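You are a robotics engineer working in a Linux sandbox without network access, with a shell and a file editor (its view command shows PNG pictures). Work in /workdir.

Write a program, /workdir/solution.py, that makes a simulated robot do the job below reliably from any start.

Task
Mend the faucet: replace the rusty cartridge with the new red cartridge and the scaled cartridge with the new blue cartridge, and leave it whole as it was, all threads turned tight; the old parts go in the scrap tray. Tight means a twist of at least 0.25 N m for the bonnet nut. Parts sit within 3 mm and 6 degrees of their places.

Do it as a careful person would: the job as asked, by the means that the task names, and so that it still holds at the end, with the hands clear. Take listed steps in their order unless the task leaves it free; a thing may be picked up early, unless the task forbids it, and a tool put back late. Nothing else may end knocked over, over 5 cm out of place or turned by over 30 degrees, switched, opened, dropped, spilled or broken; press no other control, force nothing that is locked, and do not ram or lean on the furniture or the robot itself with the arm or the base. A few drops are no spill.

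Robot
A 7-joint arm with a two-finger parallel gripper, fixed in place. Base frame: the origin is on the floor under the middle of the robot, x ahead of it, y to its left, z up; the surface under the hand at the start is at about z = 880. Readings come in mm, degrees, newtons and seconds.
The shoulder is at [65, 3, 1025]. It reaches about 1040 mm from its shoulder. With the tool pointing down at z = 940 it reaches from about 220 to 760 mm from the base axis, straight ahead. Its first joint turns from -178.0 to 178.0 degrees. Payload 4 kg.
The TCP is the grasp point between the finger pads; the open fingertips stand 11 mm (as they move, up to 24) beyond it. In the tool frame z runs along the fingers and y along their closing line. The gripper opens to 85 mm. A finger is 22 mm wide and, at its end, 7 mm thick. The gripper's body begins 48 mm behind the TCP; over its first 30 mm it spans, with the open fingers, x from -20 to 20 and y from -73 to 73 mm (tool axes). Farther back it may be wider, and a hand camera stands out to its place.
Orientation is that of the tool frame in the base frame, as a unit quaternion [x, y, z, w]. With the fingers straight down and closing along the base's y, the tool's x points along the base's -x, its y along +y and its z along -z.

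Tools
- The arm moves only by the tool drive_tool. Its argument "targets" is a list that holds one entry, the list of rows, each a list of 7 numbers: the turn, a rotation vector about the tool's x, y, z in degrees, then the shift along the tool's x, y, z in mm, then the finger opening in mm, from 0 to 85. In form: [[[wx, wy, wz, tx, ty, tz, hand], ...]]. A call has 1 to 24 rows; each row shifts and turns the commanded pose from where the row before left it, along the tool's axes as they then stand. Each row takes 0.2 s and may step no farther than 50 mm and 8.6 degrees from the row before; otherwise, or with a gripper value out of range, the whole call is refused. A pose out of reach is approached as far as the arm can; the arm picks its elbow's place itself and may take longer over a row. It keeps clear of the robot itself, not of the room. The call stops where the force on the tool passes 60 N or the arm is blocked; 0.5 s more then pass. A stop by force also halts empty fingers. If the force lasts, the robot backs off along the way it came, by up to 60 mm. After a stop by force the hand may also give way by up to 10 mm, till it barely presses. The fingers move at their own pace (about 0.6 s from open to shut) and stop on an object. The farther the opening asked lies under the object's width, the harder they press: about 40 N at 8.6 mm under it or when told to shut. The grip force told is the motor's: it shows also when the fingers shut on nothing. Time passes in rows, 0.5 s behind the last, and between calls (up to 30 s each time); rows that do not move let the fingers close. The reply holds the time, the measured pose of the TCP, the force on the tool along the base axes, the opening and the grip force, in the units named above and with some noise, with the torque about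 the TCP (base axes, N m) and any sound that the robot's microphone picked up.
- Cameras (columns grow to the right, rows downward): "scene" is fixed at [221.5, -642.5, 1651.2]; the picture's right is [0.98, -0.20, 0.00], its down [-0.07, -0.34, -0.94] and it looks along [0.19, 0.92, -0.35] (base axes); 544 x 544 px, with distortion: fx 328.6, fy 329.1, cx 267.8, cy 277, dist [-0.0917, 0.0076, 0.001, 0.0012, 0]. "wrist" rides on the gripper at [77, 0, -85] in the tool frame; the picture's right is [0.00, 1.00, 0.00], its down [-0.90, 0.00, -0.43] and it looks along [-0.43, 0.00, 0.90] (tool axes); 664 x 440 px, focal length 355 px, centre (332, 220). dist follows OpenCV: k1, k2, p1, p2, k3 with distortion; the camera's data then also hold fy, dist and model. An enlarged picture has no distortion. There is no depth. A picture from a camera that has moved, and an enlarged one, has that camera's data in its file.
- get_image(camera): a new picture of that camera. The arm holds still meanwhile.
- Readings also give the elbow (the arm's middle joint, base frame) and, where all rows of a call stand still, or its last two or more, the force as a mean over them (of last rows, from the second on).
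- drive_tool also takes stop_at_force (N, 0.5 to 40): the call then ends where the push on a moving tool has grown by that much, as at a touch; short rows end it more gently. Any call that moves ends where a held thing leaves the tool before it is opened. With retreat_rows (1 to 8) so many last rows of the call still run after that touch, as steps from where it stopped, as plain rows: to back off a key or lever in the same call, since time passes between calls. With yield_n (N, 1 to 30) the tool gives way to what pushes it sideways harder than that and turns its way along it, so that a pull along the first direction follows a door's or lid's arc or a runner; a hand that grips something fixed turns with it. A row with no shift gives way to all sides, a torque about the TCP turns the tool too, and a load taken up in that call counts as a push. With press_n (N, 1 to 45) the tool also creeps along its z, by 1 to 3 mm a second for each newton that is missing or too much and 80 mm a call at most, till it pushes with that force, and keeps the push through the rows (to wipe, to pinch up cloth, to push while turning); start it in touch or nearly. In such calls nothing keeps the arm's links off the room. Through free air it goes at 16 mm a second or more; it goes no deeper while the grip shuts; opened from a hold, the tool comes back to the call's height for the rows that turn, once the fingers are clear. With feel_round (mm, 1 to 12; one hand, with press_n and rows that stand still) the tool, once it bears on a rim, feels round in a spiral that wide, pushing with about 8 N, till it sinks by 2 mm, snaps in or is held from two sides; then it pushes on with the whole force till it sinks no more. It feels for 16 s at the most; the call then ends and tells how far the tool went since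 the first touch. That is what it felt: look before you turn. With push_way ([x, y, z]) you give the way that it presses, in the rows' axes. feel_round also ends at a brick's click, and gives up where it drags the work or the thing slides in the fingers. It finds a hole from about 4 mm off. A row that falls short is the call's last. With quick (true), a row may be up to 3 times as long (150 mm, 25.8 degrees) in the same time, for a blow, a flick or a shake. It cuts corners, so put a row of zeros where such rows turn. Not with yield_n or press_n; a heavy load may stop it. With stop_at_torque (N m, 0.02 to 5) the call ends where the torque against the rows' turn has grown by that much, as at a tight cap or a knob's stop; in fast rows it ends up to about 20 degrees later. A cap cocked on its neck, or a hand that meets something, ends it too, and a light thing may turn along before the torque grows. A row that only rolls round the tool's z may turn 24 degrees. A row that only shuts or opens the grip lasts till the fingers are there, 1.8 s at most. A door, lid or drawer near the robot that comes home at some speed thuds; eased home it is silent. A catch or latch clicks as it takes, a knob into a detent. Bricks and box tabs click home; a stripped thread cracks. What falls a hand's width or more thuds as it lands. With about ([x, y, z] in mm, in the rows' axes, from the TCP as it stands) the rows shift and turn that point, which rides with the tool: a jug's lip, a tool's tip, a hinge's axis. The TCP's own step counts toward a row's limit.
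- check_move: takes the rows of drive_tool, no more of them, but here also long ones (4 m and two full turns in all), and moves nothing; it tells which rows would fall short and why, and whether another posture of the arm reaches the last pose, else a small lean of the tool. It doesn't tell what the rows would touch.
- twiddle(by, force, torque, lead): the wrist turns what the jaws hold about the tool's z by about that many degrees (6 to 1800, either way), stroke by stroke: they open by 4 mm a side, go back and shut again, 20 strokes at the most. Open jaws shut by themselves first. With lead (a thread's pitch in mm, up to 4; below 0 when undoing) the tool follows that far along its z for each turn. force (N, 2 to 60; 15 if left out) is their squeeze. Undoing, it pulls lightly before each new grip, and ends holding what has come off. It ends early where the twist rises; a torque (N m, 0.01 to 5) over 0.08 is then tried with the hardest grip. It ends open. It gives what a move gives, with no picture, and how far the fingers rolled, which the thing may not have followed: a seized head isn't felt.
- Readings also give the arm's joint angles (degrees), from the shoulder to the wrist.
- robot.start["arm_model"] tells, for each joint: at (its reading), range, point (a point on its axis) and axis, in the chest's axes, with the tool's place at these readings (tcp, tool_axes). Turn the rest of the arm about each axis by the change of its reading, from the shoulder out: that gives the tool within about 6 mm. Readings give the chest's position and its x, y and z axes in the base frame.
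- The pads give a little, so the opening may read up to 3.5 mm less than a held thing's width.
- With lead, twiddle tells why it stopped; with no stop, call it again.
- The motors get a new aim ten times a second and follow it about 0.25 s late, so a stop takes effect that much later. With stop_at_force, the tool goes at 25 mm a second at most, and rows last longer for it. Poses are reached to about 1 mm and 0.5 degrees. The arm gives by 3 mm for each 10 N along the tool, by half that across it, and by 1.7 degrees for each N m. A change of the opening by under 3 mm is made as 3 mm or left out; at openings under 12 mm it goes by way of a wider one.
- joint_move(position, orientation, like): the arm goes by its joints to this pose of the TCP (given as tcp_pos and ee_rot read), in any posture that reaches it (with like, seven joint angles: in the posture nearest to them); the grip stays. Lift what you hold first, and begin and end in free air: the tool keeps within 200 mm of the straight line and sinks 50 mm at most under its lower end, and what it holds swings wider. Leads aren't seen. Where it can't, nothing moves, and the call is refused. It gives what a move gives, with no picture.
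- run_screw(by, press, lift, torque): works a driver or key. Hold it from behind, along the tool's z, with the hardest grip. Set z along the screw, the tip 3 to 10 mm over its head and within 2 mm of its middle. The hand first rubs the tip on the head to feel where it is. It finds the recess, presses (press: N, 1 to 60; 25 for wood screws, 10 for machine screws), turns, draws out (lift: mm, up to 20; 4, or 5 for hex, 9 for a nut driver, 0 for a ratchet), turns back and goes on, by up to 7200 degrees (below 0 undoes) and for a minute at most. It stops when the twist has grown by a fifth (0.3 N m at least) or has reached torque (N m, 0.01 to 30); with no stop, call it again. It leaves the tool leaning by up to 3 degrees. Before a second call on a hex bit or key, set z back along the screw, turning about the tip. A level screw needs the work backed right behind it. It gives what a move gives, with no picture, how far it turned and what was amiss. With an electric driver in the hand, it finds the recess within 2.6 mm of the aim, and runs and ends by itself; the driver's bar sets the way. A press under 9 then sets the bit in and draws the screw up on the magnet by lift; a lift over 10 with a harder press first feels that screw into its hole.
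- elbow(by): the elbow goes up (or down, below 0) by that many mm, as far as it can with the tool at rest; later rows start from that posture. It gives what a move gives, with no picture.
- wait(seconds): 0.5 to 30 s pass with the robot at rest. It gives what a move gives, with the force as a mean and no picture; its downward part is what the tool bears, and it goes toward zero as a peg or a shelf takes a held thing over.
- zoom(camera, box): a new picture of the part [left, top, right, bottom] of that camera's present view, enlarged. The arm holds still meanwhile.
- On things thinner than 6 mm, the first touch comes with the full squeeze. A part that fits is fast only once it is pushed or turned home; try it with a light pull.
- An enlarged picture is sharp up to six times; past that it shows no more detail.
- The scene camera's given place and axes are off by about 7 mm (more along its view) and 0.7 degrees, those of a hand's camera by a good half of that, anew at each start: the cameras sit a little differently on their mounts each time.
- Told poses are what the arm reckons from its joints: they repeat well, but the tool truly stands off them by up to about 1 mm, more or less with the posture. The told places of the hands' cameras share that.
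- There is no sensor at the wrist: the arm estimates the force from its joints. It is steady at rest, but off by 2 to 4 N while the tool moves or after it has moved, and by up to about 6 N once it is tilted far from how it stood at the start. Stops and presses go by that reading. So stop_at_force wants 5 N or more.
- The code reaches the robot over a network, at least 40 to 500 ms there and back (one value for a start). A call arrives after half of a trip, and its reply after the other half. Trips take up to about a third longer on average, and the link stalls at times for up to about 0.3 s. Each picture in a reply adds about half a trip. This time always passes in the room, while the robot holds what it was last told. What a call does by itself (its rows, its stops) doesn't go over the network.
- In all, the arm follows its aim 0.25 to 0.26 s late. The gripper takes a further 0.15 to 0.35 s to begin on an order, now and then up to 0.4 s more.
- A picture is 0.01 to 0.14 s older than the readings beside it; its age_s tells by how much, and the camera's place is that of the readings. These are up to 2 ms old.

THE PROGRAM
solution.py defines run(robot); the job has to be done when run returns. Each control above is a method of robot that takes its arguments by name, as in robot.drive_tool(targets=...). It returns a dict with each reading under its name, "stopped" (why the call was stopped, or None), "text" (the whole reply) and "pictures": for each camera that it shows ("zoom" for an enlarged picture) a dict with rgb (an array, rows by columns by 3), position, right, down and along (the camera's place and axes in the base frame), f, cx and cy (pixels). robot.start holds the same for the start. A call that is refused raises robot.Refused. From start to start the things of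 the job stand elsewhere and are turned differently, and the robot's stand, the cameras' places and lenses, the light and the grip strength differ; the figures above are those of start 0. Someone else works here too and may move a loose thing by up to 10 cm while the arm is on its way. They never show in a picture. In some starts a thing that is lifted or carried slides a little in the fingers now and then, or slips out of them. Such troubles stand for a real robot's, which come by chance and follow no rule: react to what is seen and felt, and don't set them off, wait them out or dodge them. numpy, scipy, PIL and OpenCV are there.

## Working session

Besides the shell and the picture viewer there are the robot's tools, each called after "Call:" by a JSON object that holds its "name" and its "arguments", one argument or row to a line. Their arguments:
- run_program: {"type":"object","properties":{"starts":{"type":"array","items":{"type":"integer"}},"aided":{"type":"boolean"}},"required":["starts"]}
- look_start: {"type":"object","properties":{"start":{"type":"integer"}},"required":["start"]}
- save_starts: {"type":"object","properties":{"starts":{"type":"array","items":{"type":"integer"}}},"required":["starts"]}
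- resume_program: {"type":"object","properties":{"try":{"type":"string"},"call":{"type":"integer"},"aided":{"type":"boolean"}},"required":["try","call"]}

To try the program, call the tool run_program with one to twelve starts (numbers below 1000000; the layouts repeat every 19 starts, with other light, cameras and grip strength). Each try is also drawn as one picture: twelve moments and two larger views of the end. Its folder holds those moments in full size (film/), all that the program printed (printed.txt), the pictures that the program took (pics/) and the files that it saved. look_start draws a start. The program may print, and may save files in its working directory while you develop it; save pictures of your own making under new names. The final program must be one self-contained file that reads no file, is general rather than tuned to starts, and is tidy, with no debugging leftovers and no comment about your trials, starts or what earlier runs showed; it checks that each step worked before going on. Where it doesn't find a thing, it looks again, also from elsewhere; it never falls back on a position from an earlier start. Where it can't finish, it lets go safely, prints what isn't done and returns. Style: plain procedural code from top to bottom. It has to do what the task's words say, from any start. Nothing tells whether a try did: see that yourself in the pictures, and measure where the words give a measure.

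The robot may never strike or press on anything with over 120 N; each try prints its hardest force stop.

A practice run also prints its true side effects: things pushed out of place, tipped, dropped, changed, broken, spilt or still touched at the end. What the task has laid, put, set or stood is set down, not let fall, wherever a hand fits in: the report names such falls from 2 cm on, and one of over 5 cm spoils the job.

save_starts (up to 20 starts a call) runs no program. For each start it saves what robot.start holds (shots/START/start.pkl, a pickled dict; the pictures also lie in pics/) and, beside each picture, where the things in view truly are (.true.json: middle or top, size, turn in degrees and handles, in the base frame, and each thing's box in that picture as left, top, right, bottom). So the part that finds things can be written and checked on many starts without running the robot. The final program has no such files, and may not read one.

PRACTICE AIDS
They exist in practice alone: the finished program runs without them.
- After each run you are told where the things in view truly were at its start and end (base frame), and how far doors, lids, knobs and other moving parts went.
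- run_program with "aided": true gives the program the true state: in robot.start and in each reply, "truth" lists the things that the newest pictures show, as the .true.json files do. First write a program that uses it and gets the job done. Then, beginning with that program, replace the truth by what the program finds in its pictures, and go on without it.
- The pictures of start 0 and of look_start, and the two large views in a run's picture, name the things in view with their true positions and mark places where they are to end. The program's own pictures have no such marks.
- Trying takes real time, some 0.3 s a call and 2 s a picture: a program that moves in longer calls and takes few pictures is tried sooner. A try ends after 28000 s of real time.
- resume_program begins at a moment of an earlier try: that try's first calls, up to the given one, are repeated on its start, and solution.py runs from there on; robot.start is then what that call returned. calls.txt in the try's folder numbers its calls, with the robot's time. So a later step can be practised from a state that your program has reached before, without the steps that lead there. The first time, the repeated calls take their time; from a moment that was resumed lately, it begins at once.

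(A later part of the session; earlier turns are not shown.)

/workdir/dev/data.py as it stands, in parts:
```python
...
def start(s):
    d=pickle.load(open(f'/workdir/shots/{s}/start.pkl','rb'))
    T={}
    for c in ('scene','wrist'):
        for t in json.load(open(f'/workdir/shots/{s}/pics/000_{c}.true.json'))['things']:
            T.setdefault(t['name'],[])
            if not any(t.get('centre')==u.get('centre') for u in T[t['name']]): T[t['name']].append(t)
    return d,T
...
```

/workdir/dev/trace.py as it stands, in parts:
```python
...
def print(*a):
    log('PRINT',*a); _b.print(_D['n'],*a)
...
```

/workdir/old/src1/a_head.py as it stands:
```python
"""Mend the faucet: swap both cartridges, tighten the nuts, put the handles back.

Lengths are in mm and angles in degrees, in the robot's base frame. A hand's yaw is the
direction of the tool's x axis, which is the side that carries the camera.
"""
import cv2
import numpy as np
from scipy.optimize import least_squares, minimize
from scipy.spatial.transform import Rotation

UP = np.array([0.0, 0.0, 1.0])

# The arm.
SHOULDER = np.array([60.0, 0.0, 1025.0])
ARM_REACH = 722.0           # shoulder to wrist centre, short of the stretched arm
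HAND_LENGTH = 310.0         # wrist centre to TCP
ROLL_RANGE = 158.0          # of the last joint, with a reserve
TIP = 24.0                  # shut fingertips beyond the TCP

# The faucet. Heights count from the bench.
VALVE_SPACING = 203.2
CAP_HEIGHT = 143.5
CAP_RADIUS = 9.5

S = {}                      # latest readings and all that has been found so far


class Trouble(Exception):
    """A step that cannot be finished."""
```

```bash
cd /workdir && sed -n '110,400p' src/a_head.py; cat src/c_clear.py
```

```text
def swing(a, b):
    """Rotation vector of the shortest turn from direction a to direction b."""
    axis = np.cross(a, b)
    return unit(axis) * np.degrees(np.arctan2(np.linalg.norm(axis), a @ b))


def hand_axes(yaw, lean=(0.0, 0.0, 0.0)):
    """Tool axes for fingers down at this yaw, then leant by a rotation vector."""
    return turn(lean) @ np.column_stack([heading(yaw), heading(yaw - 90), -UP])


def yaw_and_lean(axes):
    lean = swing(-UP, axes[:, 2])
    return bearing(turn(-lean) @ axes[:, 0]), lean


def fingertip(width):
    """How far the fingertips stand beyond the TCP at this opening."""
    return TIP - 13 * (max(width, 0) / 85) ** 2.4


def ceiling(point, axes):
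    """Highest TCP over this point that the arm reaches with these tool axes."""
    wrist = point - HAND_LENGTH * axes[:, 2]
    room = ARM_REACH ** 2 - apart(wrist, SHOULDER) ** 2
    return SHOULDER[2] + np.sign(room) * np.sqrt(abs(room)) + HAND_LENGTH * axes[2, 2]


def forearm(point, axes):
    """The forearm's direction, in the tool's axes, when the elbow is on top."""
    wrist = point - HAND_LENGTH * axes[:, 2] - SHOULDER
    span = np.linalg.norm(wrist)
    bend = np.arccos(np.clip((FOREARM ** 2 + span ** 2 - UPPER_ARM ** 2) / (2 * FOREARM * span), -1, 1))
    slope = np.arcsin(wrist[2] / span) - bend
    return (np.cos(slope) * unit(at_height(wrist, 0)) + np.sin(slope) * UP) @ axes


def last_joint(point, axes):
    return bearing(forearm(point, axes))


def strain(point, axes):
    """How far a pose lies beyond the arm's easy range, in degrees or the like; below zero within it."""
    wrist, arm = point - HAND_LENGTH * axes[:, 2], forearm(point, axes)
    bend = np.degrees(np.arccos(np.clip(arm[2], -1, 1)))
    near = max(NEAREST - min(apart(point, SHOULDER), apart(wrist, SHOULDER)), ARM_FOLDED - np.linalg.norm(wrist - SHOULDER))
    return max(point[2] - ceiling(point, axes), near / 3, abs(bearing(arm)) - ROLL_RANGE,
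               WRIST_BEND[0] - bend, 1.5 * (bend - WRIST_BEND[1]))


def reachable(point, axes):
    return strain(point, axes) <= 0


# ---------------------------------------------------------------- keeping clear

def faucet_line():
    return bearing(S['valves']['hot']['seat']['foot'] - S['valves']['cold']['seat']['foot'])


def on_faucet(along, front, height=0.0):
    """A point counted from the middle between the valves: towards the hot one, to the front and up."""
    middle = sum(valve['seat']['foot'] for valve in S['valves'].values()) / 2
    line = faucet_line()
    return at_height(middle, S['bench'] + height) + along * heading(line) + front * heading(line + 90)


def block(a, b, radius, top, bottom=0.0, half_width=0.0):
    """An obstacle: seen from above, all that lies within the radius of a strip from a to b."""
    along = heading(bearing(b - a))
    return [*(a + b)[:2] / 2, *along[:2], apart(a, b) / 2, half_width, radius, bottom, top]


def rods(shape):
    """The shape as round rods: both ends, in its own axes, and the radius."""
    found = [(low * UP, high * UP, radius) for low, high, radius in shape['drums'][:-1]]
    low, _, radius = shape['drums'][-1]
    found.append((low * UP, shape['top'] * UP, radius))
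    if 'lever' in shape:
        found.append((np.array([15, 0, 21]), np.array([58, 0, 22]), 5.0))
    return found


def obstacles(without=()):
    """The faucet, the tray and the parts as blocks, and a wall where the working space ends."""
    bench = S['bench']
    blocks = [block(on_faucet(2 - half, 0), on_faucet(half - 2, 0), 2, bench + top, 0, wide - 2) for half, wide, top in STAND]
    blocks.append(block(on_faucet(655, -500), on_faucet(655, 500), 300, bench + 330))
    blocks.append(block(on_faucet(0, 0), on_faucet(0, 0), 18, bench + 95))
    arch = [on_faucet(0, 42 - 42 * np.cos(angle), 161 + 42 * np.sin(angle)) for angle in np.linspace(0, np.pi, 7)]
    spout = [on_faucet(0, 0, 95)] + arch + [on_faucet(0, 84, 148)]
    blocks += [block(a, b, 9, max(a[2], b[2]) + 8, min(a[2], b[2]) - 8) for a, b in zip(spout, spout[1:])]
    if S['tray']:
        corners = [in_tray(x * TRAY_HALF[0], y * TRAY_HALF[1]) for x, y in ((1, 1), (1, -1), (-1, -1), (-1, 1))]
        blocks += [block(corners[k - 1], corners[k], 3, bench + TRAY_HEIGHT) for k in range(4)]
    for part in S['parts']:
        if part['place'] not in ('hand', 'lost') and not any(part is other for other in without):
            for start, end, radius in rods(part['shape']):
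                a, b = part['foot'] + part['axes'] @ start, part['foot'] + part['axes'] @ end
                bulge = radius * np.hypot(*unit(b - a)[:2])
                blocks.append(block(a, b, max(radius, 9), max(a[2], b[2]) + bulge, min(a[2], b[2]) - bulge))
    return np.array(blocks, np.float32)


def distances(blocks, points):
    """How far each of these points is from the nearest block."""
    x, y, z = np.moveaxis(np.asarray(points, np.float32)[..., None], -2, 0)
    middle_x, middle_y, cos, sin, half_length, half_width, radius, bottom, top = blocks.T
    x, y = x - middle_x, y - middle_y
    along, across = np.abs(x * cos + y * sin) - half_length, np.abs(y * cos - x * sin) - half_width
    beside = np.hypot(np.maximum(along, 0), np.maximum(across, 0)) - radius
    over = np.maximum(bottom - z, z - top)
    return np.where((beside > 0) & (over > 0), np.hypot(beside, over), np.maximum(beside, over)).min(-1)


def box_points(*ranges, pitch=15):
    """Points on the surface of a box, given by its ranges in x, y and z."""
    steps = [np.linspace(low, high, int(np.ceil(abs(high - low) / pitch)) + 1) for low, high in ranges]
    points = np.stack(np.meshgrid(*steps), -1).reshape(-1, 3)
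    return points[(points[..., None] == np.array(ranges)).any((1, 2))]


def hand_points(width):
    """Fingers, body, camera and wrist as points in the tool's axes."""
    tip, inner, outer = fingertip(width), width / 2, 62 + 0.14 * width
    finger = np.vstack([box_points((-11, 11), (inner, inner + 13), (tip, tip), pitch=5),
                        box_points((-11, 11), (inner, inner + 13), (tip - 38, tip - 9)),
                        box_points((-19, 19), (inner + 2, inner + 36), (tip - 60, tip - 38))])
    wrist = 40 * heading(np.arange(0, 360, 24.0)) - np.arange(100, 220, 16)[:, None, None] * UP
    return np.vstack([finger, finger * [1, -1, 1], wrist.reshape(-1, 3),
                      box_points((-20, 20), (-outer, outer), (-100, tip - 60)),
                      box_points((-55, -40), (-15, 15), (-125, -85)),
                      box_points((45, 99), (-15, 15), (-128, -85)),
                      box_points((38, 82), (-52, 52), (-163, -148))])


def part_points(shape, foot, axes):
    """Points round a part that stands at this pose."""
    points = []
    for start, end, radius in rods(shape):
        ring = radius * heading(np.arange(0, 360, 30.0)) @ turn(swing(UP, unit(end - start))).T
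        points += [middle + ring for middle in np.linspace(start, end, 4)]
    return foot + np.vstack(points) @ axes.T


def room(blocks, points, poses, least=-np.inf):
    """The least distance from the blocks of points that ride with the hand; it gives up once that is under `least`."""
    spare = np.inf
    for p, R in poses:
        spare = min(spare, float(distances(blocks, p + points @ R.T).min()))
        if spare < least:
            break
    return spare


def clutter_height(points):
    """How high other people's things stand on the bench at these points."""
    corner, heights = S['clutter']
    return sample(heights, (points - corner)[..., :2] / 4)


def cluttered(points, p, R):
    """How many of the points that ride with the hand are as low as the things under them."""
    points = p + points @ R.T
    return np.sum(points[:, 2] < S['bench'] + clutter_height(points) - 1)


def route(stops, floor, slanting, step):
    """Poses to rise by, to cross by through these stops no lower than `floor`, and to come down by."""
    line = stops[:1] + [pose for start, end in zip(stops, stops[1:]) for pose in poses_between(*start, *end, step)]
    across = []
    for p, R in line:
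        ramps = [end[2] + 0.6 * apart(p, end) for end, _ in (stops[0], stops[-1]) if slanting]
        across.append((at_height(p, min(max(p[2], min([floor] + ramps)), ceiling(p, R))), R))
    return poses_between(*stops[0], *across[0], step), across[1:], poses_between(*across[-1], *stops[-1], step)


def ways_to(p, R, floor):
    """Ways to a pose by some point between, turning all along or just there, each with a cost."""
    start, goal = (S['p'], S['R']), (p, R)
    line = [start] + poses_between(*start, *goal, 14)
    middle, halfway = line[len(line) // 2]
    ways = []
    for shift in level_grid(np.zeros(3), 180, 60).reshape(-1, 3):
        via = middle + shift
        for extra, turns in ((0, [(via, halfway)]), (150, [(via, S['R']), (via, R)])):
            cost, stops = extra + np.linalg.norm(shift), [start, *turns, goal]
            ways += [(cost + 1.5 * rise + 250 * slanting, (stops, floor + rise, slanting))
                     for rise in range(0, 211, 30) for slanting in (False, True)]
    return sorted(ways, key=by_first)


def cross_to(p, R):
    """Go to a pose by the lowest way that is clear, with whatever the hand holds; by feel if it is tight."""
    points = hand_points(S['width'] if S['held'] else max(S['width'], S['grip']))
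    if S['held']:
        points = np.vstack([points, part_points(S['held']['shape'], *S['held']['grasp']['hold'])])
    blocks = obstacles()
    wanted = min(15, room(blocks, points, [(S['p'], S['R']), (p, R)]) - 1)
    floor = S['bench'] + 80 - min((points @ R[2]).min(), (points @ S['R'][2]).min())
    if apart(p, S['p']) < 5 and angle_between(R, S['R']) < 15:
        floor = S['bench']
    lowest, allowed = min(p[2], S['p'][2], floor) - 1, max(strain(S['p'], S['R']), strain(p, R), 0) + 5
    merit, best = -np.inf, None
    for cost, way in ways_to(p, R, floor):
        if wanted - cost / 100 <= merit:
            break
        poses = sum(route(*way, 14), [])
        if all(q[2] > lowest and strain(q, Q) < allowed for q, Q in poses):
            least = max(merit + cost / 100, min(wanted, 0) - 3)
            spare = min(room(blocks, points, poses[::4] + poses, least), wanted)
            if spare >= least and not (way[2] and any(cluttered(points, *pose) for pose in poses)):
                merit, best = spare - cost / 100, way
                care = {'stop_at_force': 12} if spare < 2 else {}
    if not best:
        raise Trouble('there is no clear way for the hand')
    for leg in route(*best, 30):
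        if np.linalg.norm(leg[-1][0] - S['p']) > 1 or angle_between(leg[-1][1], S['R']) > 0.5:
            follow(leg, **care)
            if np.linalg.norm(leg[-1][0] - S['p']) > 6:
                raise Trouble('the hand was held up on its way')


def travel(p, R):
    """Go to a pose with the elbow on top, where the joints stay far from their limits."""
    outward = azimuth(S['p'] - HAND_LENGTH * S['R'][:, 2])
    if abs((S['elbow'] - SHOULDER) @ heading(outward + 90)) > 60:
        note(S['robot'].elbow(by=200))
    if abs(S['joints'][0]) > 140 and abs(S['joints'][0] - outward) > 90:
        cross_to(at_height(SHOULDER + 330 * heading(outward), S['bench'] + 380), hand_axes(outward))
        swing_to(S['p'], S['R'])
    cross_to(p, R)
```

```bash
cd /workdir && cat dev/trace.py; ls dev; grep -n "held up" src/*.py; sed -n '425,460p' runs/047_start1206/calls.txt
```

```text
# ======== development tracing
import builtins as _b, pickle as _pk, time as _tm, re as _re, traceback as _tb
np.set_printoptions(precision=2,suppress=True,linewidth=220)
_D={'n':0,'truth':None,'clock':0,'depth':0,'meta':{},'snap':{}}
def log(*a):
    with open('log.txt','a') as f: _b.print('%4d %5.0f '%(_D['n'],_D['clock'])+'  '*_D['depth'],*a,file=f)
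def print(*a):
    log('PRINT',*a); _b.print(_D['n'],*a)
class _Proxy:
    def __init__(s,r): s._r=r; s.start=r.start; s.Refused=r.Refused
    def __getattr__(s,name):
        def call(**k):
            if 'lens' in S: _D['snap'][_D['n']]=_pk.dumps({k:(dict(v,rgb=None,edges=None) if k=='lens' else v) for k,v in S.items() if k not in('robot','survey','clutter')})
            _D['n']+=1
            r=getattr(s._r,name)(**k)
            if r.get('truth') is not None and r.get('pictures'): _D['truth']=r['truth']
            if 'clock' in r: _D['clock']=r['clock']
            _D['last']=r
            heard=_re.findall(r'heard.*',r['text'])
            if name in('zoom','get_image'):
                h=S.get('held')
                _D['meta'][_D['n']]=dict(eye=S['eye'],eye_axes=S['eye_axes'],eye_offset=S['eye_offset'],p=S['p'],R=S['R'],width=S['width'],mount=S['mount'],bench=S['bench'],truth=r.get('truth'),held=h and dict(h),parts=[dict(q) for q in S.get('parts',[])])
            elif r['stopped'] or heard or 'short' in r['text'] or k.get('press_n'):
                log('>',name,{a:b for a,b in k.items() if a not in('targets','push_way')},'stop:',(r['stopped'] or '')[:70],heard,np.array(r['tcp_pos']),'F',np.array(r['force']),'Tz',r['wrist_torque'][2],'w',r['grip_width'], r['text'][:150].replace('\n',' | ') if 'short' in r['text'] or k.get('feel_round') else '')
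            return r
        return call
def _truth(part):
    T=_D['truth'] or []
    n=part['name']; key='bonnet nut' if 'nut' in n else n.replace('handle','lever handle')
    c=[t for t in T if t['name']==key and 'centre' in t]
    if not c: return None
    ref=S['p'] if part['place']=='hand' or part['foot'] is None else part['foot']
    return min(c,key=lambda t:np.linalg.norm(np.array(t['centre'])-ref))
def _ts(t): return '-' if t is None else 'T%s yaw%s tilt%s z%s'%(t['centre'],t['yaw'],t['tilt'],t['foot_top_z'])
def _fmt(x):
    if isinstance(x,dict): return x.get('name','{}')
    if isinstance(x,(list,tuple)): return '[%d]'%len(x) if len(x)>4 else '('+' '.join(_fmt(y) for y in x)+')'
    if isinstance(x,np.ndarray): return str(x) if x.ndim==1 else ('ax%.1f/%.1f'%(bearing(x[:,0]),np.degrees(np.arccos(min(1,abs(x[2,2]))))) if x.shape==(3,3) else 'arr')
    if isinstance(x,float): return '%.2f'%x
    return str(x)
def _trace(name,enter=False,extra=None):
    if name not in globals(): return
    f=globals()[name]
    def g(*a,**k):
        if enter: log(name,*map(_fmt,a)); _D['depth']+=1
        t=_tm.process_time()
        try: r=f(*a,**k)
        except Exception as e:
            if enter: _D['depth']-=1
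            log('!!',name,repr(e)); raise
        if enter: _D['depth']-=1
        if not enter or r is not None or extra: log(name,*([] if enter else map(_fmt,a)),'->',_fmt(r),extra(a,r) if extra else '',('cpu%.1f'%(_tm.process_time()-t) if _tm.process_time()-t>1.5 and not enter else ''))
        return r
    globals()[name]=g
for _n in ('bring','pick_up','put_down','turn_nut','check_valve','find_cartridge','bench_goals','measure_faucet','survey','find_tray','refind_faucet','draw_off','press_cap','search'): _trace(_n,True)
for _n in ('follow_valve','fit_nearby','fit_tray','free_sweep','roll'): _trace(_n)
_trace('fit_mount',extra=lambda a,r:'eye %s off %s mount %s bench %.2f %s %s'%(S['eye'],S['eye_offset'],S['mount'],S['bench'],cap_of('hot'),cap_of('cold')))
_trace('changed_spots',extra=lambda a,r:' '.join('%.2f%s'%(h,p.round()) for h,p in r))
_trace('collar_colour')
_trace('fit_anyhow',extra=lambda a,r:'mid %s z %s x %s'%(r[1]+a[1]['top']/2*r[2][:,2],r[2][:,2],r[2][:,0]))
_trace('identify',extra=lambda a,r:a[0]['place']+' '+_ts(_truth(a[0])))
_trace('best_grasp',extra=lambda a,r:r and 'p %s z %s yaw %.0f w %.1f/%.0f lay %s'%(r['p'],r['R'][:,2],yaw_and_lean(r['R'])[0],r['width'],r['open'],r['lay']))
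_trace('sight',extra=lambda a,r:_ts(_truth(a[0])))
_trace('find_ports',extra=lambda a,r:'spin %.1f %s'%(bearing(a[0]['axes'][:,0]),_ts(_truth(a[0]))))
_trace('has_slid',extra=lambda a,r:'hold %s pitch %.1f | p %s %s %s'%(a[0]['grasp']['hold'][0],np.degrees(np.arcsin(a[0]['grasp']['hold'][1][0,2])),S['p'],_fmt(S['R']),_ts(_truth(a[0]))))
_trace('feel_to',extra=lambda a,r:'at %s F %s'%(S['p'],S['force']))
_trace('travel',extra=lambda a,r:'err %.1f j %s drift %.0f'%(np.linalg.norm(S['p']-a[0]),S['joints'].round(),wrap(S['joints'][6]-last_joint(S['p'],S['R']))))
_thm=tray_has_moved
def tray_has_moved(view):
    x, y, _ = level_grid(np.zeros(3), 120, 5).reshape(-1, 3).T
    beyond = np.maximum(np.abs(x) - TRAY_HALF[0], np.abs(y) - TRAY_HALF[1])
    pixels = project(view, in_tray(x[:, None], y[:, None], TRAY_HEIGHT / 2))
    rgb = sample(view['rgb'], pixels)
    yellow, telling = tint(rgb, 'yellow') > 0.4, in_picture(view, pixels) & (rgb.max(-1) > 100)
    log('traycheck yellow',np.sum(yellow&telling),'out',np.sum(yellow&telling&(beyond>16)),'gaps',np.sum(~yellow&telling&(beyond<-12)))
    return _thm(view)
_ff=fit_finely
def fit_finely(view,shape,foot,axes,shifts,turns=(),slacks=(0.6,0.3)):
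    r=_ff(view,shape,foot,axes,shifts,turns,slacks)
    if len(view)>1: log('  multi %.2f'%r[0],r[1],r[2][:,2],r[2][:,0]) if r[0]>0.3 else 0
    if S.get('held') and shape is S['held']['shape'] and len(turns): log('  inhand %.2f'%r[0],(r[1]-S['p'])@S['R']-S['held']['grasp']['hold'][0],'%.1f'%angle_between(r[2],S['R']@S['held']['grasp']['hold'][1]))
    return r
_run=run
def run(robot):
    try: _run(_Proxy(robot))
    except Exception: log(_tb.format_exc()); _b.print('CRASH',_tb.format_exc()[-300:])
    finally:
        log('END cpu %.0f'%_tm.process_time())
        _pk.dump(_D['meta'],open('meta.pkl','wb')); _pk.dump(_D['snap'],open('snap.pkl','wb')); _pk.dump([{k:x for k,x in v.items() if k!='edges'} for v in S.get('survey',[])],open('survey.pkl','wb')); _pk.dump(S.get('clutter'),open('clutter.pkl','wb'))
def restore(robot,run,n):
    S.update(_pk.loads(_pk.load(open(f'/workdir/runs/{run}/snap.pkl','rb'))[n])); S['robot']=robot; _D['n']=n
    S['survey']=_pk.load(open(f'/workdir/runs/{run}/survey.pkl','rb'))
    S['clutter']=_pk.load(open(f'/workdir/runs/{run}/clutter.pkl','rb'))
    S.setdefault('elbow',SHOULDER+400*UP)
    S['lens']['rgb']=np.zeros((440,664,3),np.uint8); S['lens'].pop('edges',0)
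    for q in S['parts']: q['shape']={26:NUT if 'rests' in q['shape'] or 'grip' in q['shape'] else SEAT,69:CARTRIDGE,28.5:HANDLE}[q['shape']['top']]

data.py
e1.py
e2.py
e3.py
e4.py
e5.py
e6.py
e7.py
e8.py
e9.py
ed.py
env.py
f1.py
f2.py
f3.py
f4.py
f5.py
f6.py
f7.py
f8.py
f9.py
final.py
g1.py
g10.py
g11.py
g12.py
g13.py
g2.py
g3.py
g4.py
g5.py
g6.py
g7.py
g8.py
g9.py
h1.py
h2.py
h3.py
h4.py
h5.py
held.sh
holds.py
ih.py
lg.sh
lib0.py
log.py
mc.py
mc.sh
mont.py
rl.sh
t1.py
trace.py
v0.py
x1.py
x2.py
x3.py
x4.py
x5.py
y0.py
y1.py
y2.py
y3.py
y4.py
y5.py
src/c_clear.py:167:                raise Trouble('the hand was held up on its way')
425 700.4 s drive_tool
426 701.7 s drive_tool
427 702.8 s drive_tool
428 707.9 s drive_tool
429 708.8 s drive_tool
430 709.8 s drive_tool
431 710.7 s drive_tool
432 712.7 s drive_tool
433 713.9 s drive_tool
434 714.9 s drive_tool
435 719.8 s drive_tool
436 721.2 s drive_tool
437 722.3 s drive_tool
438 724.3 s drive_tool
439 725.2 s drive_tool
440 726.2 s drive_tool
441 727.1 s drive_tool
442 728.9 s drive_tool
443 730.1 s drive_tool
444 731.0 s drive_tool
445 732.3 s drive_tool
446 733.9 s drive_tool
447 735.0 s drive_tool
448 736.4 s drive_tool
449 738.6 s elbow
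450 739.8 s drive_tool
451 740.0 s zoom
452 742.6 s drive_tool
453 742.8 s zoom
454 745.4 s drive_tool
455 745.7 s zoom
456 748.8 s drive_tool
457 749.8 s drive_tool
458 750.0 s zoom
459 751.1 s drive_tool
460 752.3 s drive_tool
```

```bash
cd /workdir && cat src/h_carry.py
```

```text
# ---------------------------------------------------------------- picking up and putting down

def points_of(part):
    return part_points(part['shape'], part['foot'], part['axes'])


def clear_height(place, without=None):
    """The height at which a fingertip or a foot passes over this place."""
    if place in S['valves']:
        return 14 + max(part['foot'][2] + part['shape']['top'] for part in parts_at(place) if part is not without)
    if place == 'astray':
        under = [side for side, valve in S['valves'].items() if apart(valve['seat']['foot'], without['foot']) < 45]
        return max([40 + points_of(without)[:, 2].min()] + [clear_height(side) for side in under])
    return S['bench'] + 14 + (TRAY_HEIGHT if place == 'tray' else 0)


def effort(p, R):
    return abs(last_joint(p, R) - last_joint(S['p'], S['R']))


def hazard(blocks, points, poses):
    """A cost for the hand in these poses, for coming near things or near a failed try; without end if it cannot be there."""
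    p, R = poses[0]
    if not all(reachable(*pose) for pose in poses) or p[2] + (points[points[:, 2] < -20] @ R[2]).min() < S['bench'] + 3:
        return np.inf
    spare = room(blocks, points, poses, 2)
    misses = sum(np.linalg.norm(p - q) < 25 and R[:, 2] @ Q[:, 2] > 0.95 and abs(R[:, 1] @ Q[:, 1]) > 0.9 for q, Q in S['misses'])
    return 150 * max(11 - spare, 0) + 200 * cluttered(points, p, R) + 1500 * misses if spare > 2 else np.inf


def best_placing(part, grasp, place, goals, limit=np.inf):
    """The best way, under this cost, to set down a part that is held by this grasp: cost, hand pose and spot."""
    blocks = obstacles([part] + (parts_at(place) if place in S['valves'] else []))
    offset, axes = grasp['hold']
    stand, upright = offset + axes @ grasp['stance'][0], axes @ grasp['stance'][1]
    points, best = hand_points(grasp['open']), (limit, None, None, None)
    for cost, spot, spin in goals:
        if cost >= best[0]:
            break
        R = turn(spin * UP) @ upright.T
        p = spot - R @ stand
        cost += 0.4 * effort(p, R)
        if cost < best[0]:
            cost += hazard(blocks, points, [(p, R), (p + (clear_height(place, part) - spot[2]) * UP, R)])
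            best = min(best, (cost, p, R, spot), key=by_first)
    return best


def approaches(part):
    """Tool axes for gripping a part, each with the direction that is to end upward: its own z, or else another."""
    axes = part['axes']
    axis, twists = axes[:, 2], range(0, 360, 15)
    if abs(axis[2]) < 0.7:
        frames = [hand_axes(bearing(axis) + twist) for twist in twists]
    else:
        frames = [axes @ turn([0 if axis[2] > 0 else 180, 0, 0]) @ hand_axes(twist) for twist in twists]
    for frame in frames:
        ups = [axis]
        if abs(axis[2]) < 0.7:
            ups.append(unit(UP - axis * axis[2]))
        elif axis[2] < 0:
            ups = [-axis]
            if part['shape'] is not HANDLE or abs(frame[:, 1] @ axes[:, 0]) > 0.99:
                ups += [frame[:, 0], -frame[:, 0]]
        for pitch in range(-60, 61, 12):
            R = frame @ turn([0, pitch, 0])
            yield from ((R, up) for up in ups if min(-R[2, 2], -R[:, 2] @ up) > 0.48 and abs(R[:, 1] @ up) < 0.25)


def grip_point(points, p, R, up, width, shallow):
    """Move the TCP from p till the fingertips stay over the part's underside. Without a width, find it. Tells both."""
    if width is None:
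        local = (points[points[:, 2] > points[:, 2].min() + shallow - 1] - p) @ R
        span = local[np.abs(local[:, 0]) < 18, 1]
        p, width = p + (span.min() + span.max()) / 2 * R[:, 1], np.ptp(span)
    tips = np.array([(x, y, fingertip(width) - 0.5) for x in (-11, 11) for y in (-width / 2, width / 2)]) @ R.T
    for way, gap in ((UP, 1 + shallow), (up, 1)):
        p = p + way * max((points @ way).min() + gap - ((p + tips) @ way).min(), 0)
    return p, width


def grasps(part, lay):
    """Ways to grip a part and then to lay it down, or else to stand it up, each with a cost."""
    shape, foot, axes = part['shape'], part['foot'], part['axes']
    points, tilted = points_of(part), abs(axes[2, 2]) < 0.7
    for R, up in approaches(part):
        along_axis, along_lever = abs(R[:, 1] @ axes[:, 2]), abs(R[:, 1] @ axes[:, 0]) * (shape is HANDLE)
        across = max(along_axis, along_lever) < 0.3
        skewed = not across and max(along_axis, along_lever) < 0.97
        ends_upright, as_it_is = up @ axes[:, 2] > 0.5, up[2] > 0.9 and not tilted
        if (lay and ends_upright and not as_it_is) or (not lay and (skewed or not ends_upright)):
            continue
        stance = (np.zeros(3), np.eye(3))
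        if lay:
            spot = points.mean(0) + ((points - points.mean(0)) @ up).min() * up
            level = axes[:, 2] if abs(up @ axes[:, 2]) < 0.5 else axes[:, 1]
            stance = ((spot - foot) @ axes, axes.T @ np.column_stack([level, np.cross(up, level), up]))
        leans = np.degrees(np.arccos(np.clip([-R[2, 2], -R[:, 2] @ up], -1, 1)))
        cost = 15 * leans.sum() + 20 * np.ptp(leans) + 2000 * abs(R[2, 1]) + 1500 * skewed
        cost += 1150 * (along_axis + along_lever) if across else 1000
        cost += 2000 * (1 + part['tries']) * (lay and as_it_is)
        for (index, (height, width)), shallow in product(enumerate(shape['grips']), (0, 10)):
            p = foot + (20 if along_lever > 0.7 and tilted else height) * axes[:, 2]
            p, width = grip_point(points, p, R, up, width if across else None, shallow)
            grasp = {'p': p, 'R': R, 'hold': ((foot - p) @ R, R.T @ axes), 'stance': stance, 'width': width,
                     'plain': across and not (index or shallow or lay), 'skewed': skewed, 'lay': lay}
            more = 600 * index + 150 * shallow + effort(p, R)
            if shape is HANDLE and part['place'] in S['valves']:
                more += 12 * max(apart(p - HAND_LENGTH * R[:, 2], SHOULDER) - STRONG_REACH, 0)
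            for slack in (17, 8):
                yield cost + more + 60 * (17 - slack), dict(grasp, open=min(width + slack, 85))


def best_grasp(part, place, goals, limit):
    """The plainest grasp, under this cost, that has room both here and at the goal, or None."""
    blocks, best = obstacles(beside(part)), (limit, None)
    top = max(points_of(part)[:, 2].max() + 14, clear_height(part['place'], part))
    for cost, grasp in sorted(grasps(part, place == 'aside'), key=by_first):
        p, R = grasp['p'], grasp['R']
        if cost + goals[0][0] >= best[0] or not (grasp['plain'] or {place, part['place']}.isdisjoint(S['valves'])):
            continue
        tip, half = fingertip(grasp['width']), grasp['open'] / 2
        if room(blocks, box_points((-11, 11), (-half, half), (tip, tip), pitch=4), [(p, R)]) < 0:
            continue        # something else would come between the fingers
        grasp['above'] = above = at_height(p, top + TIP + 3)
        cost += hazard(blocks, hand_points(grasp['open']), [(p, R), ((p + above) / 2, R), (above, R)])
        if cost < best[0]:
            cost += 100 * np.clip(10 - room(blocks, hand_points(grasp['width']), [(p + 80 * UP, R)]), 0, 15)
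            more, there, _, _ = best_placing(part, grasp, place, goals, best[0] - cost)
            if there is not None:
                best = (cost + more, grasp)
    return best[1]


def draw_off(part):
    """Free the held part from its valve by a light pull, else by short brisk ones. Tells whether it came."""
    p, R = S['p'], S['R']
    if feel_to(p + 8 * UP, R, force=10):
        return True
    for step in () if part['shape'] is NUT else (6, 9, 17):
        move(p + 16 * UP, R, step)
        if S['p'][2] - p[2] > 12 and S['force'][2] > -12:
            return True
        move(p, R, step=4)
    return False


def pick_up(part, grasp):
    """Take a part by this grasp and lift it clear."""
    source, p, R, above = part['place'], grasp['p'], grasp['R'], grasp['above']
    S['grip'] = grasp['open']
    S['misses'].append((p, R))
    travel(above, R)
    if source != 'astray':
        found = sight(part, 6)
        if not found or (source in S['valves'] and apart(found[0], part['foot']) > 2.5):
            raise Trouble(f"the {part['name']} has moved")
        if source not in S['valves']:
            p, above = p + found[0] - part['foot'], above + found[0] - part['foot']
            part['foot'], part['axes'] = found
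    settle(above, R)
    if not feel_to(p, R):
        move(above, R)
        raise Trouble(f"the fingers met something on their way round the {part['name']}")
    settle(p, R)
    if (4 if grasp['skewed'] else grasp['width'] - 4) < set_grip(0) < grasp['width'] + 4:
        offset = (part['foot'] - S['p']) @ S['R']
        grasp.update(width=S['width'], hold=(np.array([offset[0], grasp['hold'][0][1], offset[2]]), S['R'].T @ part['axes']))
        clear = S['p'] + (clear_height(source, part) - points_of(part)[:, 2].min()) * UP
        S['held'] = part
        part.update(place='hand', grasp=grasp)
        if source in ('bench', 'tray') or draw_off(part):
            S['misses'].pop()
            return move(clear, R, step=5)
        S['held'], part['place'] = None, source
    set_grip(grasp['open'])
    move(above, R)
    if part['shape'] is NUT and source in S['valves']:
        turn_nut(source, 360)
    raise Trouble(f"the {part['name']} did not come along")


def has_slid(part):
    """See whether the held part has slid between the fingers; if so, take note of how it sits now."""
    shape, (offset, axes) = part['shape'], part['grasp']['hold']
    view = look_closely(S['p'] + S['R'] @ (offset + shape['top'] / 2 * axes[:, 2]), 72 if shape is HANDLE else 42)
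    p, R = S['p'], S['R']
    foot, axes = p + R @ offset, R @ axes
    shifts, turns = R.T[[0, 2]], [R[:, 1], axes[:, 2]] if shape is HANDLE else [R[:, 1]]
    near = fit_finely([view], shape, foot, axes, shifts, turns)
    pivots = [turn(pitch * R[:, 1]) for pitch in range(-24, 25, 6)]
    far = max((fit_shift(view, shape, p + Q @ (foot - p) + sag * R[:, 2], Q @ axes, 14, R[:, [0, 2, 1]])
               for Q in pivots for sag in (0, 16)), key=by_first)
    far = fit_finely([view], shape, *far[1:], shifts, turns)
    share, new_foot, new_axes = far if far[0] > near[0] + 0.08 else near
    shift, depthwise = new_foot - foot, unit(foot + 0.8 * shape['top'] * axes[:, 2] - view['p'])
    shift -= 0.7 * (shift @ depthwise) * depthwise      # one picture tells depth poorly
    slid = share > 0.4 and (np.linalg.norm(shift) > 2.3 or angle_between(axes, new_axes) > 3.5)
    if slid:
        part['grasp']['hold'] = ((new_foot - p) @ R, R.T @ new_axes)
    return slid


def hover(part, place, goals):
    """Carry the held part to just over the best of the goals: the hand's pose for setting it down, and the spot."""
    _, p, R, spot = best_placing(part, part['grasp'], place, goals)
    if spot is None:
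        raise Trouble(f"the hand has no room to put the {part['name']} down")
    above = p + (clear_height(place) - spot[2]) * UP
    try:
        travel(above, R)
    except Trouble:
        if S['held']:
            S['misses'].append((p, R))
        raise
    settle(above, R)
    return p, R, spot


def put_down(part, place, goals):
    """Carry the held part to one of the goals, lower it by touch and let go."""
    shape, grasp, on_valve = part['shape'], part['grasp'], place in S['valves']
    p, R, spot = hover(part, place, goals)
    if not grasp['lay'] and (has_slid(part) or abs(S['width'] - grasp['width']) > 5):
        if on_valve:
            raise Trouble(f"the {part['name']} has slid in the fingers")
        p, R, spot = hover(part, place, sorted([(5 * apart(goal[1], spot), *goal[1:]) for goal in goals], key=by_first))
    if place == 'tray' and tray_has_moved(look()):
        raise Trouble('the scrap tray has moved')
    above, down = S['p'], [float(x) for x in -R[2]]
    feel_to(p - 5 * UP, R)
    if on_valve and S['p'][2] - p[2] > 4.5:
        drive([[0] * 6] * 2, press_n=12, feel_round=3, push_way=down)
    short = S['p'][2] - p[2] > (4.5 if on_valve else 8)
    if short and (on_valve or place == 'tray'):
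        move(above, R, step=5)
        S['misses'].append((p, R))
        raise Trouble(f"the {part['name']} met something on its way down")
    if on_valve and shape is not NUT:
        drive([[0] * 6] * 10, press_n=15, push_way=down)
        move(S['p'] + 0.3 * UP * max(S['force'][2] - 3, 0))
    part.update(foot=p + R @ grasp['hold'][0], axes=R @ grasp['hold'][1])
    S['held'], part['place'] = None, 'astray' if short or grasp['lay'] else place
    set_grip(grasp['open'])
    move(at_height(S['p'], max(clear_height(place), points_of(part)[:, 2].max() + 14) + TIP + 3))


def goals_at(part, place):
    if place in ('bench', 'aside'):
        return bench_goals(part, place == 'aside')
    if place == 'tray':
        find_tray()
        return tray_goals(part)
    check_valve(place)
    if part['shape'] is CARTRIDGE:
        find_ports(part)
    return valve_goals(part, place)


def stages(part, place):
    """Where a part may go next on its way to a place, the best first, each with the most that a grasp may cost."""
    if part['place'] == 'astray':
        part['tries'] += 1
        return [('bench', 3000 + 2000 * part['tries']), ('aside', np.inf)]
    part['tries'] = 0
    direct = part['place'] == 'bench' if place in S['valves'] else place == 'tray'
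    return [(place, np.inf)] * direct + [('bench', np.inf)] + [('aside', np.inf)] * (part['place'] == 'bench')


def carry(part, place):
    """Take a part one stage nearer to its place: straight there, else by way of the bench. Tells where it went."""
    if S['held']:
        goal = 'aside' if part['grasp']['lay'] else 'bench' if place in S['valves'] else place
        put_down(part, goal, goals_at(part, goal))
        return goal
    for goal, limit in stages(part, place):
        goals = goals_at(part, goal)
        grasp = best_grasp(part, goal, goals, limit)
        if grasp:
            pick_up(part, grasp)
            put_down(part, goal, goals)
            return goal
    if place == 'tray' and within_tray(middle_of(part)):
        part['place'] = place
        return place
    raise Trouble(f"the hand has no room to take the {part['name']}")


def bring(part, place):
    """Take a part to the bench, the tray or a valve, and see that it is there."""
    went, S['misses'] = None if place in S['valves'] else place, []
    for _ in range(24):
        try:
            if not S['held']:
                locate(part)
                if part['place'] == place and (went == place or place == 'bench'):
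                    return
            went = None
            went = carry(part, place)
        except Trouble as trouble:
            print(f'Trying again: {trouble}.')
    raise Trouble(f"the {part['name']} could not be brought to its place")
```

```bash
cd /workdir && cat src/i_screw.py; grep -n "travel(\|cross_to(" src/*.py
```

```text
# ---------------------------------------------------------------- turning the nuts

def free_sweep(side):
    """The first and last yaw of the widest roll that the open hand can make round this valve's nut."""
    p = at_height(S['valves'][side]['seat']['foot'], S['bench'] + NUT['seated'] + NUT_GRIP)
    blocks, points = obstacles(parts_at(side)), hand_points(NUT_OPENING)
    sweeps = [[]]
    for yaw in azimuth(p) + np.arange(5 - ROLL_RANGE, ROLL_RANGE, 5):
        if room(blocks, points, [(p, hand_axes(yaw))]) > 9:
            sweeps[-1].append(yaw)
        else:
            sweeps.append([])
    widest = max(sweeps, key=len)
    if len(widest) < 10:
        raise Trouble(f'the hand has no room to turn the {side} bonnet nut')
    return widest[0], widest[-1]


def turn_nut(side, angle):
    """Turn a nut stroke by stroke: undo it by this angle, or (below 0) do it up till it is tight. Tells if it is."""
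    nut, way = S['valves'][side]['nut'], np.sign(angle)
    first, last = free_sweep(side)[::int(way)]
    seated = S['bench'] + NUT['seated']
    S['grip'] = NUT_OPENING
    if apart(S['p'], nut['foot']) > 3:
        travel(at_height(nut['foot'], clear_height(side) + TIP), hand_axes(first))
    move(at_height(nut['foot'], S['p'][2]), hand_axes(first))
    if not feel_to(nut['foot'] + NUT_GRIP * UP):
        move(at_height(S['p'], clear_height(side) + TIP))
        raise Trouble(f"the fingers met something on their way round the {nut['name']}")
    turned, stops = 0.0, 0
    while turned < abs(angle) - 5 and stops < 2:
        settle(nut['foot'] + NUT_GRIP * UP, hand_axes(first))
        if abs(set_grip(0) - NUT_WIDTH) > 4:
            break
        if way > 0:
            stroke, stopped = roll(min(last - first, angle - turned), 14, THREAD_PITCH)
        else:
            drive([[0, 0, 0, 0, 0, 1.0]])
            stroke, stopped = roll(last - first, 10 if turned + first - last < 750 else 3.4, THREAD_PITCH,
                                   stop_at_torque=TIGHT_TORQUE * (1 if turned < 1400 else 0.7))
        turned += stroke
        stops = (stops + 1 if stroke < 25 else 1) if stopped else 0
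        height = nut['foot'][2] + way * stroke / 360 * THREAD_PITCH
        nut['foot'] = at_height(nut['foot'], np.clip(height, seated, seated + THREAD_LENGTH))
        set_grip(NUT_OPENING)
        if turned < abs(angle) - 5 and stops < 2:
            roll(-way * max(stroke, 1), 22)
    move(at_height(S['p'], clear_height(side) + TIP))
    if stops == 2:
        nut['foot'] = at_height(nut['foot'], seated)
    return stops == 2 and turned > 600


src/c_clear.py:139:def cross_to(p, R):
src/c_clear.py:170:def travel(p, R):
src/c_clear.py:176:        cross_to(at_height(SHOULDER + 330 * heading(outward), S['bench'] + 380), hand_axes(outward))
src/c_clear.py:178:    cross_to(p, R)
src/d_camera.py:67:                return travel(p, R)
src/f_faucet.py:111:        travel(p, hand_axes(yaw))
src/f_faucet.py:146:    travel(cap + (TIP + 14) * UP, hand_axes(azimuth(cap)))
src/g_find.py:53:        travel(*before['hand'][:2])
src/h_carry.py:153:    travel(above, R)
src/h_carry.py:211:        travel(above, R)
src/i_screw.py:26:        travel(at_height(nut['foot'], clear_height(side) + TIP), hand_axes(first))
```

```bash
cd /workdir && cat src/d_camera.py; sed -n '95,260p' src/f_faucet.py
```

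```text
# ---------------------------------------------------------------- cameras

def view_of(picture):
    """A picture with its lens and its told pose."""
    p, R = np.array(picture['position'], float), np.column_stack([picture['right'], picture['down'], picture['along']])
    return {'rgb': picture['rgb'], 'dist': picture.get('dist'), 'p': p, 'R': R, 'told': (p, R),
            'f': np.array([picture['f'], picture.get('fy', picture['f'])]),
            'c': np.array([picture['cx'], picture['cy']]) - 0.5}


def on_hand(view, p, R, mount):
    """A wrist view with the hand at this pose; the mount is a turn and a shift of the camera in its own axes."""
    axes = R @ S['eye_axes']
    return dict(view, hand=(p, R, S['width']), R=axes @ turn(mount[:3]), p=p + R @ S['eye'] + axes @ mount[3:])


def hand_in(view):
    """The hand's pose as a wrist picture tells it, which is finer than the arm's own reading."""
    R = view['told'][1] @ S['eye_axes'].T
    return view['told'][0] - S['eye_offset'] - R @ S['eye'], Rotation.from_matrix(R).as_matrix()


def wrist_view(picture):
    view = dict(view_of(picture), reading=(S['p'], S['R']))
    S['p'], S['R'] = hand_in(view)
    return on_hand(view, S['p'], S['R'], S['mount'])


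def look():
    return wrist_view(S['robot'].get_image(camera='wrist')['pictures']['wrist'])


def look_from_afar():
    return view_of(S['robot'].get_image(camera='scene')['pictures']['scene'])


def look_closely(point, half):
    """An enlarged wrist picture of all within `half` mm of a point."""
    view = on_hand(S['lens'], S['p'], S['R'], S['mount'])
    size = np.array(view['rgb'].shape[1::-1])
    depth = max((point - view['p']) @ view['R'][:, 2], 1.0)
    span = size * np.clip(2 * half * view['f'][0] / depth / size[1], 1 / 6, 1)
    corner = np.clip(project(view, point) - span / 2, 0, size - span)
    box = [int(x) for x in (*corner, *(corner + span))]
    return wrist_view(S['robot'].zoom(camera='wrist', box=box)['pictures']['zoom'])


def view_from(point, slant, distance, yaws=(), without=()):
    """Take the camera to a clear sight of the point, `slant` off the fingers' way and near one of the yaws."""
    options = []
    for lean in (0, 15):
        for farther in (0, 40, 80):
            for yaw in range(0, 360, 15):
                R = hand_axes(yaw, -lean * heading(azimuth(point) + 90))
                back = R @ [np.sin(np.radians(slant)), 0, -np.cos(np.radians(slant))]
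                p = point + (distance + farther) * back - R @ S['eye']
                if reachable(p, R):
                    effort = np.linalg.norm(p - S['p']) + abs(last_joint(p, R) - last_joint(S['p'], S['R']))
                    off = min((abs(wrap(yaw - wanted)) for wanted in yaws), default=0)
                    options.append((4 * lean + farther + 0.2 * effort + 3 * off, p, R, back))
    options.sort(key=by_first)
    blocks, others, points = obstacles(), obstacles(without), hand_points(max(S['width'], S['grip']))
    for margin in (15, 5, -100):
        for _, p, R, back in options:
            sight_line = point + np.arange(10, distance, 8)[:, None] * back
            if distances(others, sight_line).min() > margin and room(blocks, points, [(p, R)]) > 12:
                return travel(p, R)
    raise Trouble('there is no place to look from')


def project(view, points):
    local = (np.asarray(points, float) - view['p']) @ view['R']
    xy = local[..., :2] / np.maximum(local[..., 2:], 1.0)
    if view['dist'] is not None:
        k1, k2, p1, p2, k3 = view['dist']
        x, y = np.moveaxis(np.clip(xy, -1.5, 1.5), -1, 0)
        r = x * x + y * y
        gain = 1 + r * (k1 + r * (k2 + r * k3))
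        xy = np.stack([x * gain + 2 * p1 * x * y + p2 * (r + 2 * x * x),
                       y * gain + 2 * p2 * x * y + p1 * (r + 2 * y * y)], -1)
    return xy * view['f'] + view['c']


def on_plane(view, pixels, z):
    """Where the rays through these pixels meet the level z."""
    xy = (np.reshape(pixels, (-1, 2)) - view['c']) / view['f']
    if view['dist'] is not None and len(xy):
        xy = cv2.undistortPoints(xy[:, None], np.eye(3), np.asarray(view['dist'], float))[:, 0]
    rays = np.column_stack([xy, np.ones(len(xy))]) @ view['R'].T
    points = view['p'] + rays * ((z - view['p'][2]) / np.minimum(rays[:, 2:], -1e-3))
    return points.reshape(np.shape(pixels)[:-1] + (3,))


def in_picture(view, pixels, margin=2):
    size = np.array(view['rgb'].shape[1::-1])
    return np.all((pixels >= margin) & (pixels <= size - 1 - margin), axis=-1)


def sample(image, pixels):
    flat = np.asarray(pixels, np.float32).reshape(-1, 2)
    padded = np.pad(flat, ((0, 512 - len(flat) % 512), (0, 0))).reshape(-1, 512, 2)
    values = cv2.remap(image, padded, None, cv2.INTER_LINEAR).reshape((-1,) + image.shape[2:])
    return values[:len(flat)].reshape(np.shape(pixels)[:-1] + image.shape[2:])


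def level_grid(centre, half, pitch):
    """Points of a level square; rows run along y and columns along x."""
    steps = np.arange(-round(half / pitch), round(half / pitch) + 1) * pitch
    x, y = np.meshgrid(steps, steps)
    return centre + np.stack([x, y, 0 * x], -1)


def light_and_slope(view):
    """A smoothed picture on a scale of even noise, and how steeply it changes."""
    light = cv2.GaussianBlur(np.sqrt(view['rgb'].astype(np.float32) + 8), (0, 0), 1.2)
    return light, np.hypot(cv2.Sobel(light, -1, 1, 0), cv2.Sobel(light, -1, 0, 1)).max(-1) / 8


def tint(rgb, colour):
    """How strongly each pixel shows the colour, whatever its brightness."""
    r, g, b = np.moveaxis(rgb.astype(np.float32), -1, 0)
    if colour == 'red':
        excess = r - g - 1.5 * np.maximum(g - b, 0) - np.maximum(b - g, 0)
    elif colour == 'blue':
        excess = np.minimum(b - r, 2 * (b - g))
    else:
        excess = np.minimum(g - b, 4 * (r - g) + 20)
    return 3 * excess / (r + g + b + 60)


def peaks(image, floor, count, spacing=5):
    """Columns, rows and heights of the highest local maxima."""
    rows, columns = np.nonzero((image >= cv2.dilate(image, np.ones((spacing, spacing)))) & (image > floor))
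    order = np.argsort(-image[rows, columns])[:count]
    return np.column_stack([columns[order], rows[order]]), image[rows[order], columns[order]]


            view = look()
            hot, cold = find_disc(view, hot, CAP_RADIUS, 'red', 60), find_disc(view, cold, CAP_RADIUS, 'blue', 60)
            if hot is not None and cold is not None and abs(apart(hot, cold) - VALVE_SPACING) < 20:
                return build_faucet(hot, cold)
    raise Trouble('the faucet is not to be seen')


def sight_caps():
    """Pictures of the caps from many sides: which cap, the view, and its pixel."""
    line, near = faucet_line(), azimuth(cap_of('cold'))
    stops = [(S['p'], line + roll) for roll in (-90, 0, 90)]
    stops += [(cap_of('cold') + 105 * UP, near + roll) for roll in (120, 0, -120)]
    stops += [(cap_of('cold') + 32 * UP, near + roll) for roll in (-120, 0, 120)]
    stops += [(cap_of('hot') + 32 * UP, azimuth(cap_of('hot')) + roll) for roll in (120, 0, -120)]
    sightings = []
    for p, yaw in stops:
        travel(p, hand_axes(yaw))
        view = look()
        for index, side in enumerate(S['valves']):
            cap = find_disc(view, cap_of(side), CAP_RADIUS, S['valves'][side]['colour'], 25)
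            if cap is not None:
                sightings.append((index, view, project(view, cap)))
    return sightings


def fit_mount(sightings):
    """Work out how the wrist camera truly sits, so that all sightings meet. Tells how well they do."""
    z = S['bench'] + CAP_HEIGHT
    views = [view for _, view, _ in sightings]
    told = np.linalg.lstsq(np.vstack([np.hstack([view['reading'][1], np.eye(3, 2)]) for view in views]),
                           np.hstack([view['told'][0] - view['reading'][0] for view in views]))[0]
    S['eye'], S['eye_offset'] = told[:3], at_height(told[3:], 0)

    def misses(x):
        found = []
        for index, view, pixel in sightings:
            cap = at_height(x[6 + 2 * index:], z)
            miss = on_plane(on_hand(view, *hand_in(view), x[:6]), pixel, z) - cap
            found.extend(miss[:2] / (0.1 + np.linalg.norm(view['p'] - cap) / 800))
        return np.concatenate([found, x[:3] / 0.6, x[3:6] / 4])

    best = least_squares(misses, [*S['mount'], *cap_of('hot')[:2], *cap_of('cold')[:2]], loss='soft_l1')
    S['mount'] = best.x[:6]
    build_faucet(best.x[6:8] @ np.eye(2, 3), best.x[8:] @ np.eye(2, 3))
    return np.quantile(np.abs(best.fun), 0.85)


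def touch_cap(side):
    """Set the shut fingertips on a handle's cap. Tells whether they met it."""
    cap = cap_of(side)
    S['grip'] = 0
    travel(cap + (TIP + 14) * UP, hand_axes(azimuth(cap)))
    set_grip(0)
    return not feel_to(cap + (TIP - 12) * UP, force=6)


def measure_faucet():
    """Find the valves to a fraction of a millimetre, their height by touch."""
    for _ in range(3):
        find_faucet()
        sightings = sight_caps()
        if len(sightings) < 10 or fit_mount(sightings) > 4:
            continue
        S['touches'] = {}
        for side in S['valves']:
            if touch_cap(side):
                S['touches'][side] = S['p'][2]
            move(cap_of(side) + (TIP + 20) * UP)
        set_grip(85)
        if len(S['touches']) == 2:
            S['bench'] = np.mean(list(S['touches'].values())) - TIP - CAP_HEIGHT
            fit_mount(sightings)
            return
    raise Trouble('the valves cannot be measured')
```

```bash
cd /workdir && cat > solution.py <<'E'
def run(robot):
    print(robot.start['text'][:1500])
E
echo ok
```

```text
ok
```

Call:
{"name": "resume_program", "arguments": {
  "try": "047_start1206",
  "call": 498
}}

```text
start 1206: the program ran to its end; ended at 815 s after 0 calls; force stops 0; side effects: none; picture: runs/048_start1206/film.png
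truly, at the start (base frame, mm): red cartridge middle [400.0, -252.0, 915.0], turned -135.0 degrees; blue cartridge middle [242.0, -482.0, 915.0], turned 17.0 degrees; bonnet nut middle [375.0, -532.0, 970.0], turned 90.0 degrees; hot lever handle middle [375.0, -553.0, 1009.0], turned 90.0 degrees; bonnet nut middle [375.0, -328.0, 970.0], turned 90.0 degrees; cold lever handle middle [375.0, -307.0, 1009.0], turned 90.0 degrees; faucet scrap top [342.0, -663.0, 884.0], turned 95.0 degrees; faucet stand middle [390.0, -430.0, 985.0], turned 90.0 degrees; copper pipe piece middle [80.0, -308.0, 887.0], turned -7.0 degrees; copper pipe piece middle [100.0, -377.0, 887.0], turned 4.0 degrees
truly, at the end (base frame, mm): blue cartridge middle [242.0, -482.0, 915.0], turned 17.0 degrees; bonnet nut middle [375.0, -532.0, 970.0], turned 145.0 degrees; hot lever handle middle [374.0, -554.0, 1009.0], turned 89.0 degrees; bonnet nut middle [375.0, -329.0, 970.0], turned 90.0 degrees; cold lever handle middle [375.0, -307.0, 1009.0], turned 90.0 degrees; rusty cartridge middle [305.0, -652.0, 919.0], turned 20.0 degrees; scaled cartridge middle [375.0, -329.0, 979.0], turned 90.0 degrees; faucet scrap top [342.0, -663.0, 884.0], turned 95.0 degrees; faucet stand middle [390.0, -430.0, 985.0], turned 90.0 degrees; scrap tray middle [342.0, -663.0, 895.0], turned 95.0 degrees; tool battery middle [75.0, -545.0, 910.0], turned -107.0 degrees; copper pipe piece middle [100.0, -377.0, 887.0], turned 4.0 degrees; copper coupling middle [175.0, -746.0, 896.0], turned -65.0 degrees; tool battery middle [50.0, -670.0, 910.0], turned -81.0 degrees; copper pipe piece middle [80.0, -308.0, 887.0], turned -7.0 degrees; thread tape spool middle [161.0, -848.0, 888.0], turned -27.0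 degrees
clock: 814.5
tcp_pos: [364.8, -511.1, 1058.5]
ee_rot: [0.866, -0.499, 0.002, -0.001]
force: [-1.1, 0.8, -1.7]
wrist_torque: [-0.11, -0.29, -0.03]
grip_width: 84.8
grasp_force: 0.0
joint angles: [-60.6, 42.1, -3.3, 42.3, 2.0, 95.5, -1.6]
elbow: [194.1, -247.9, 1337.2]
joints allow a turn about the tool's z of: [190.0, -190.0]
chest position: [-0.1, -0.0, 1024.9]
chest axes: [[1.0, 0.0, 0.0], [0.0, 1.0, 0.0], [0.0, 0.0, 1.0]]
stops so far: 1
```

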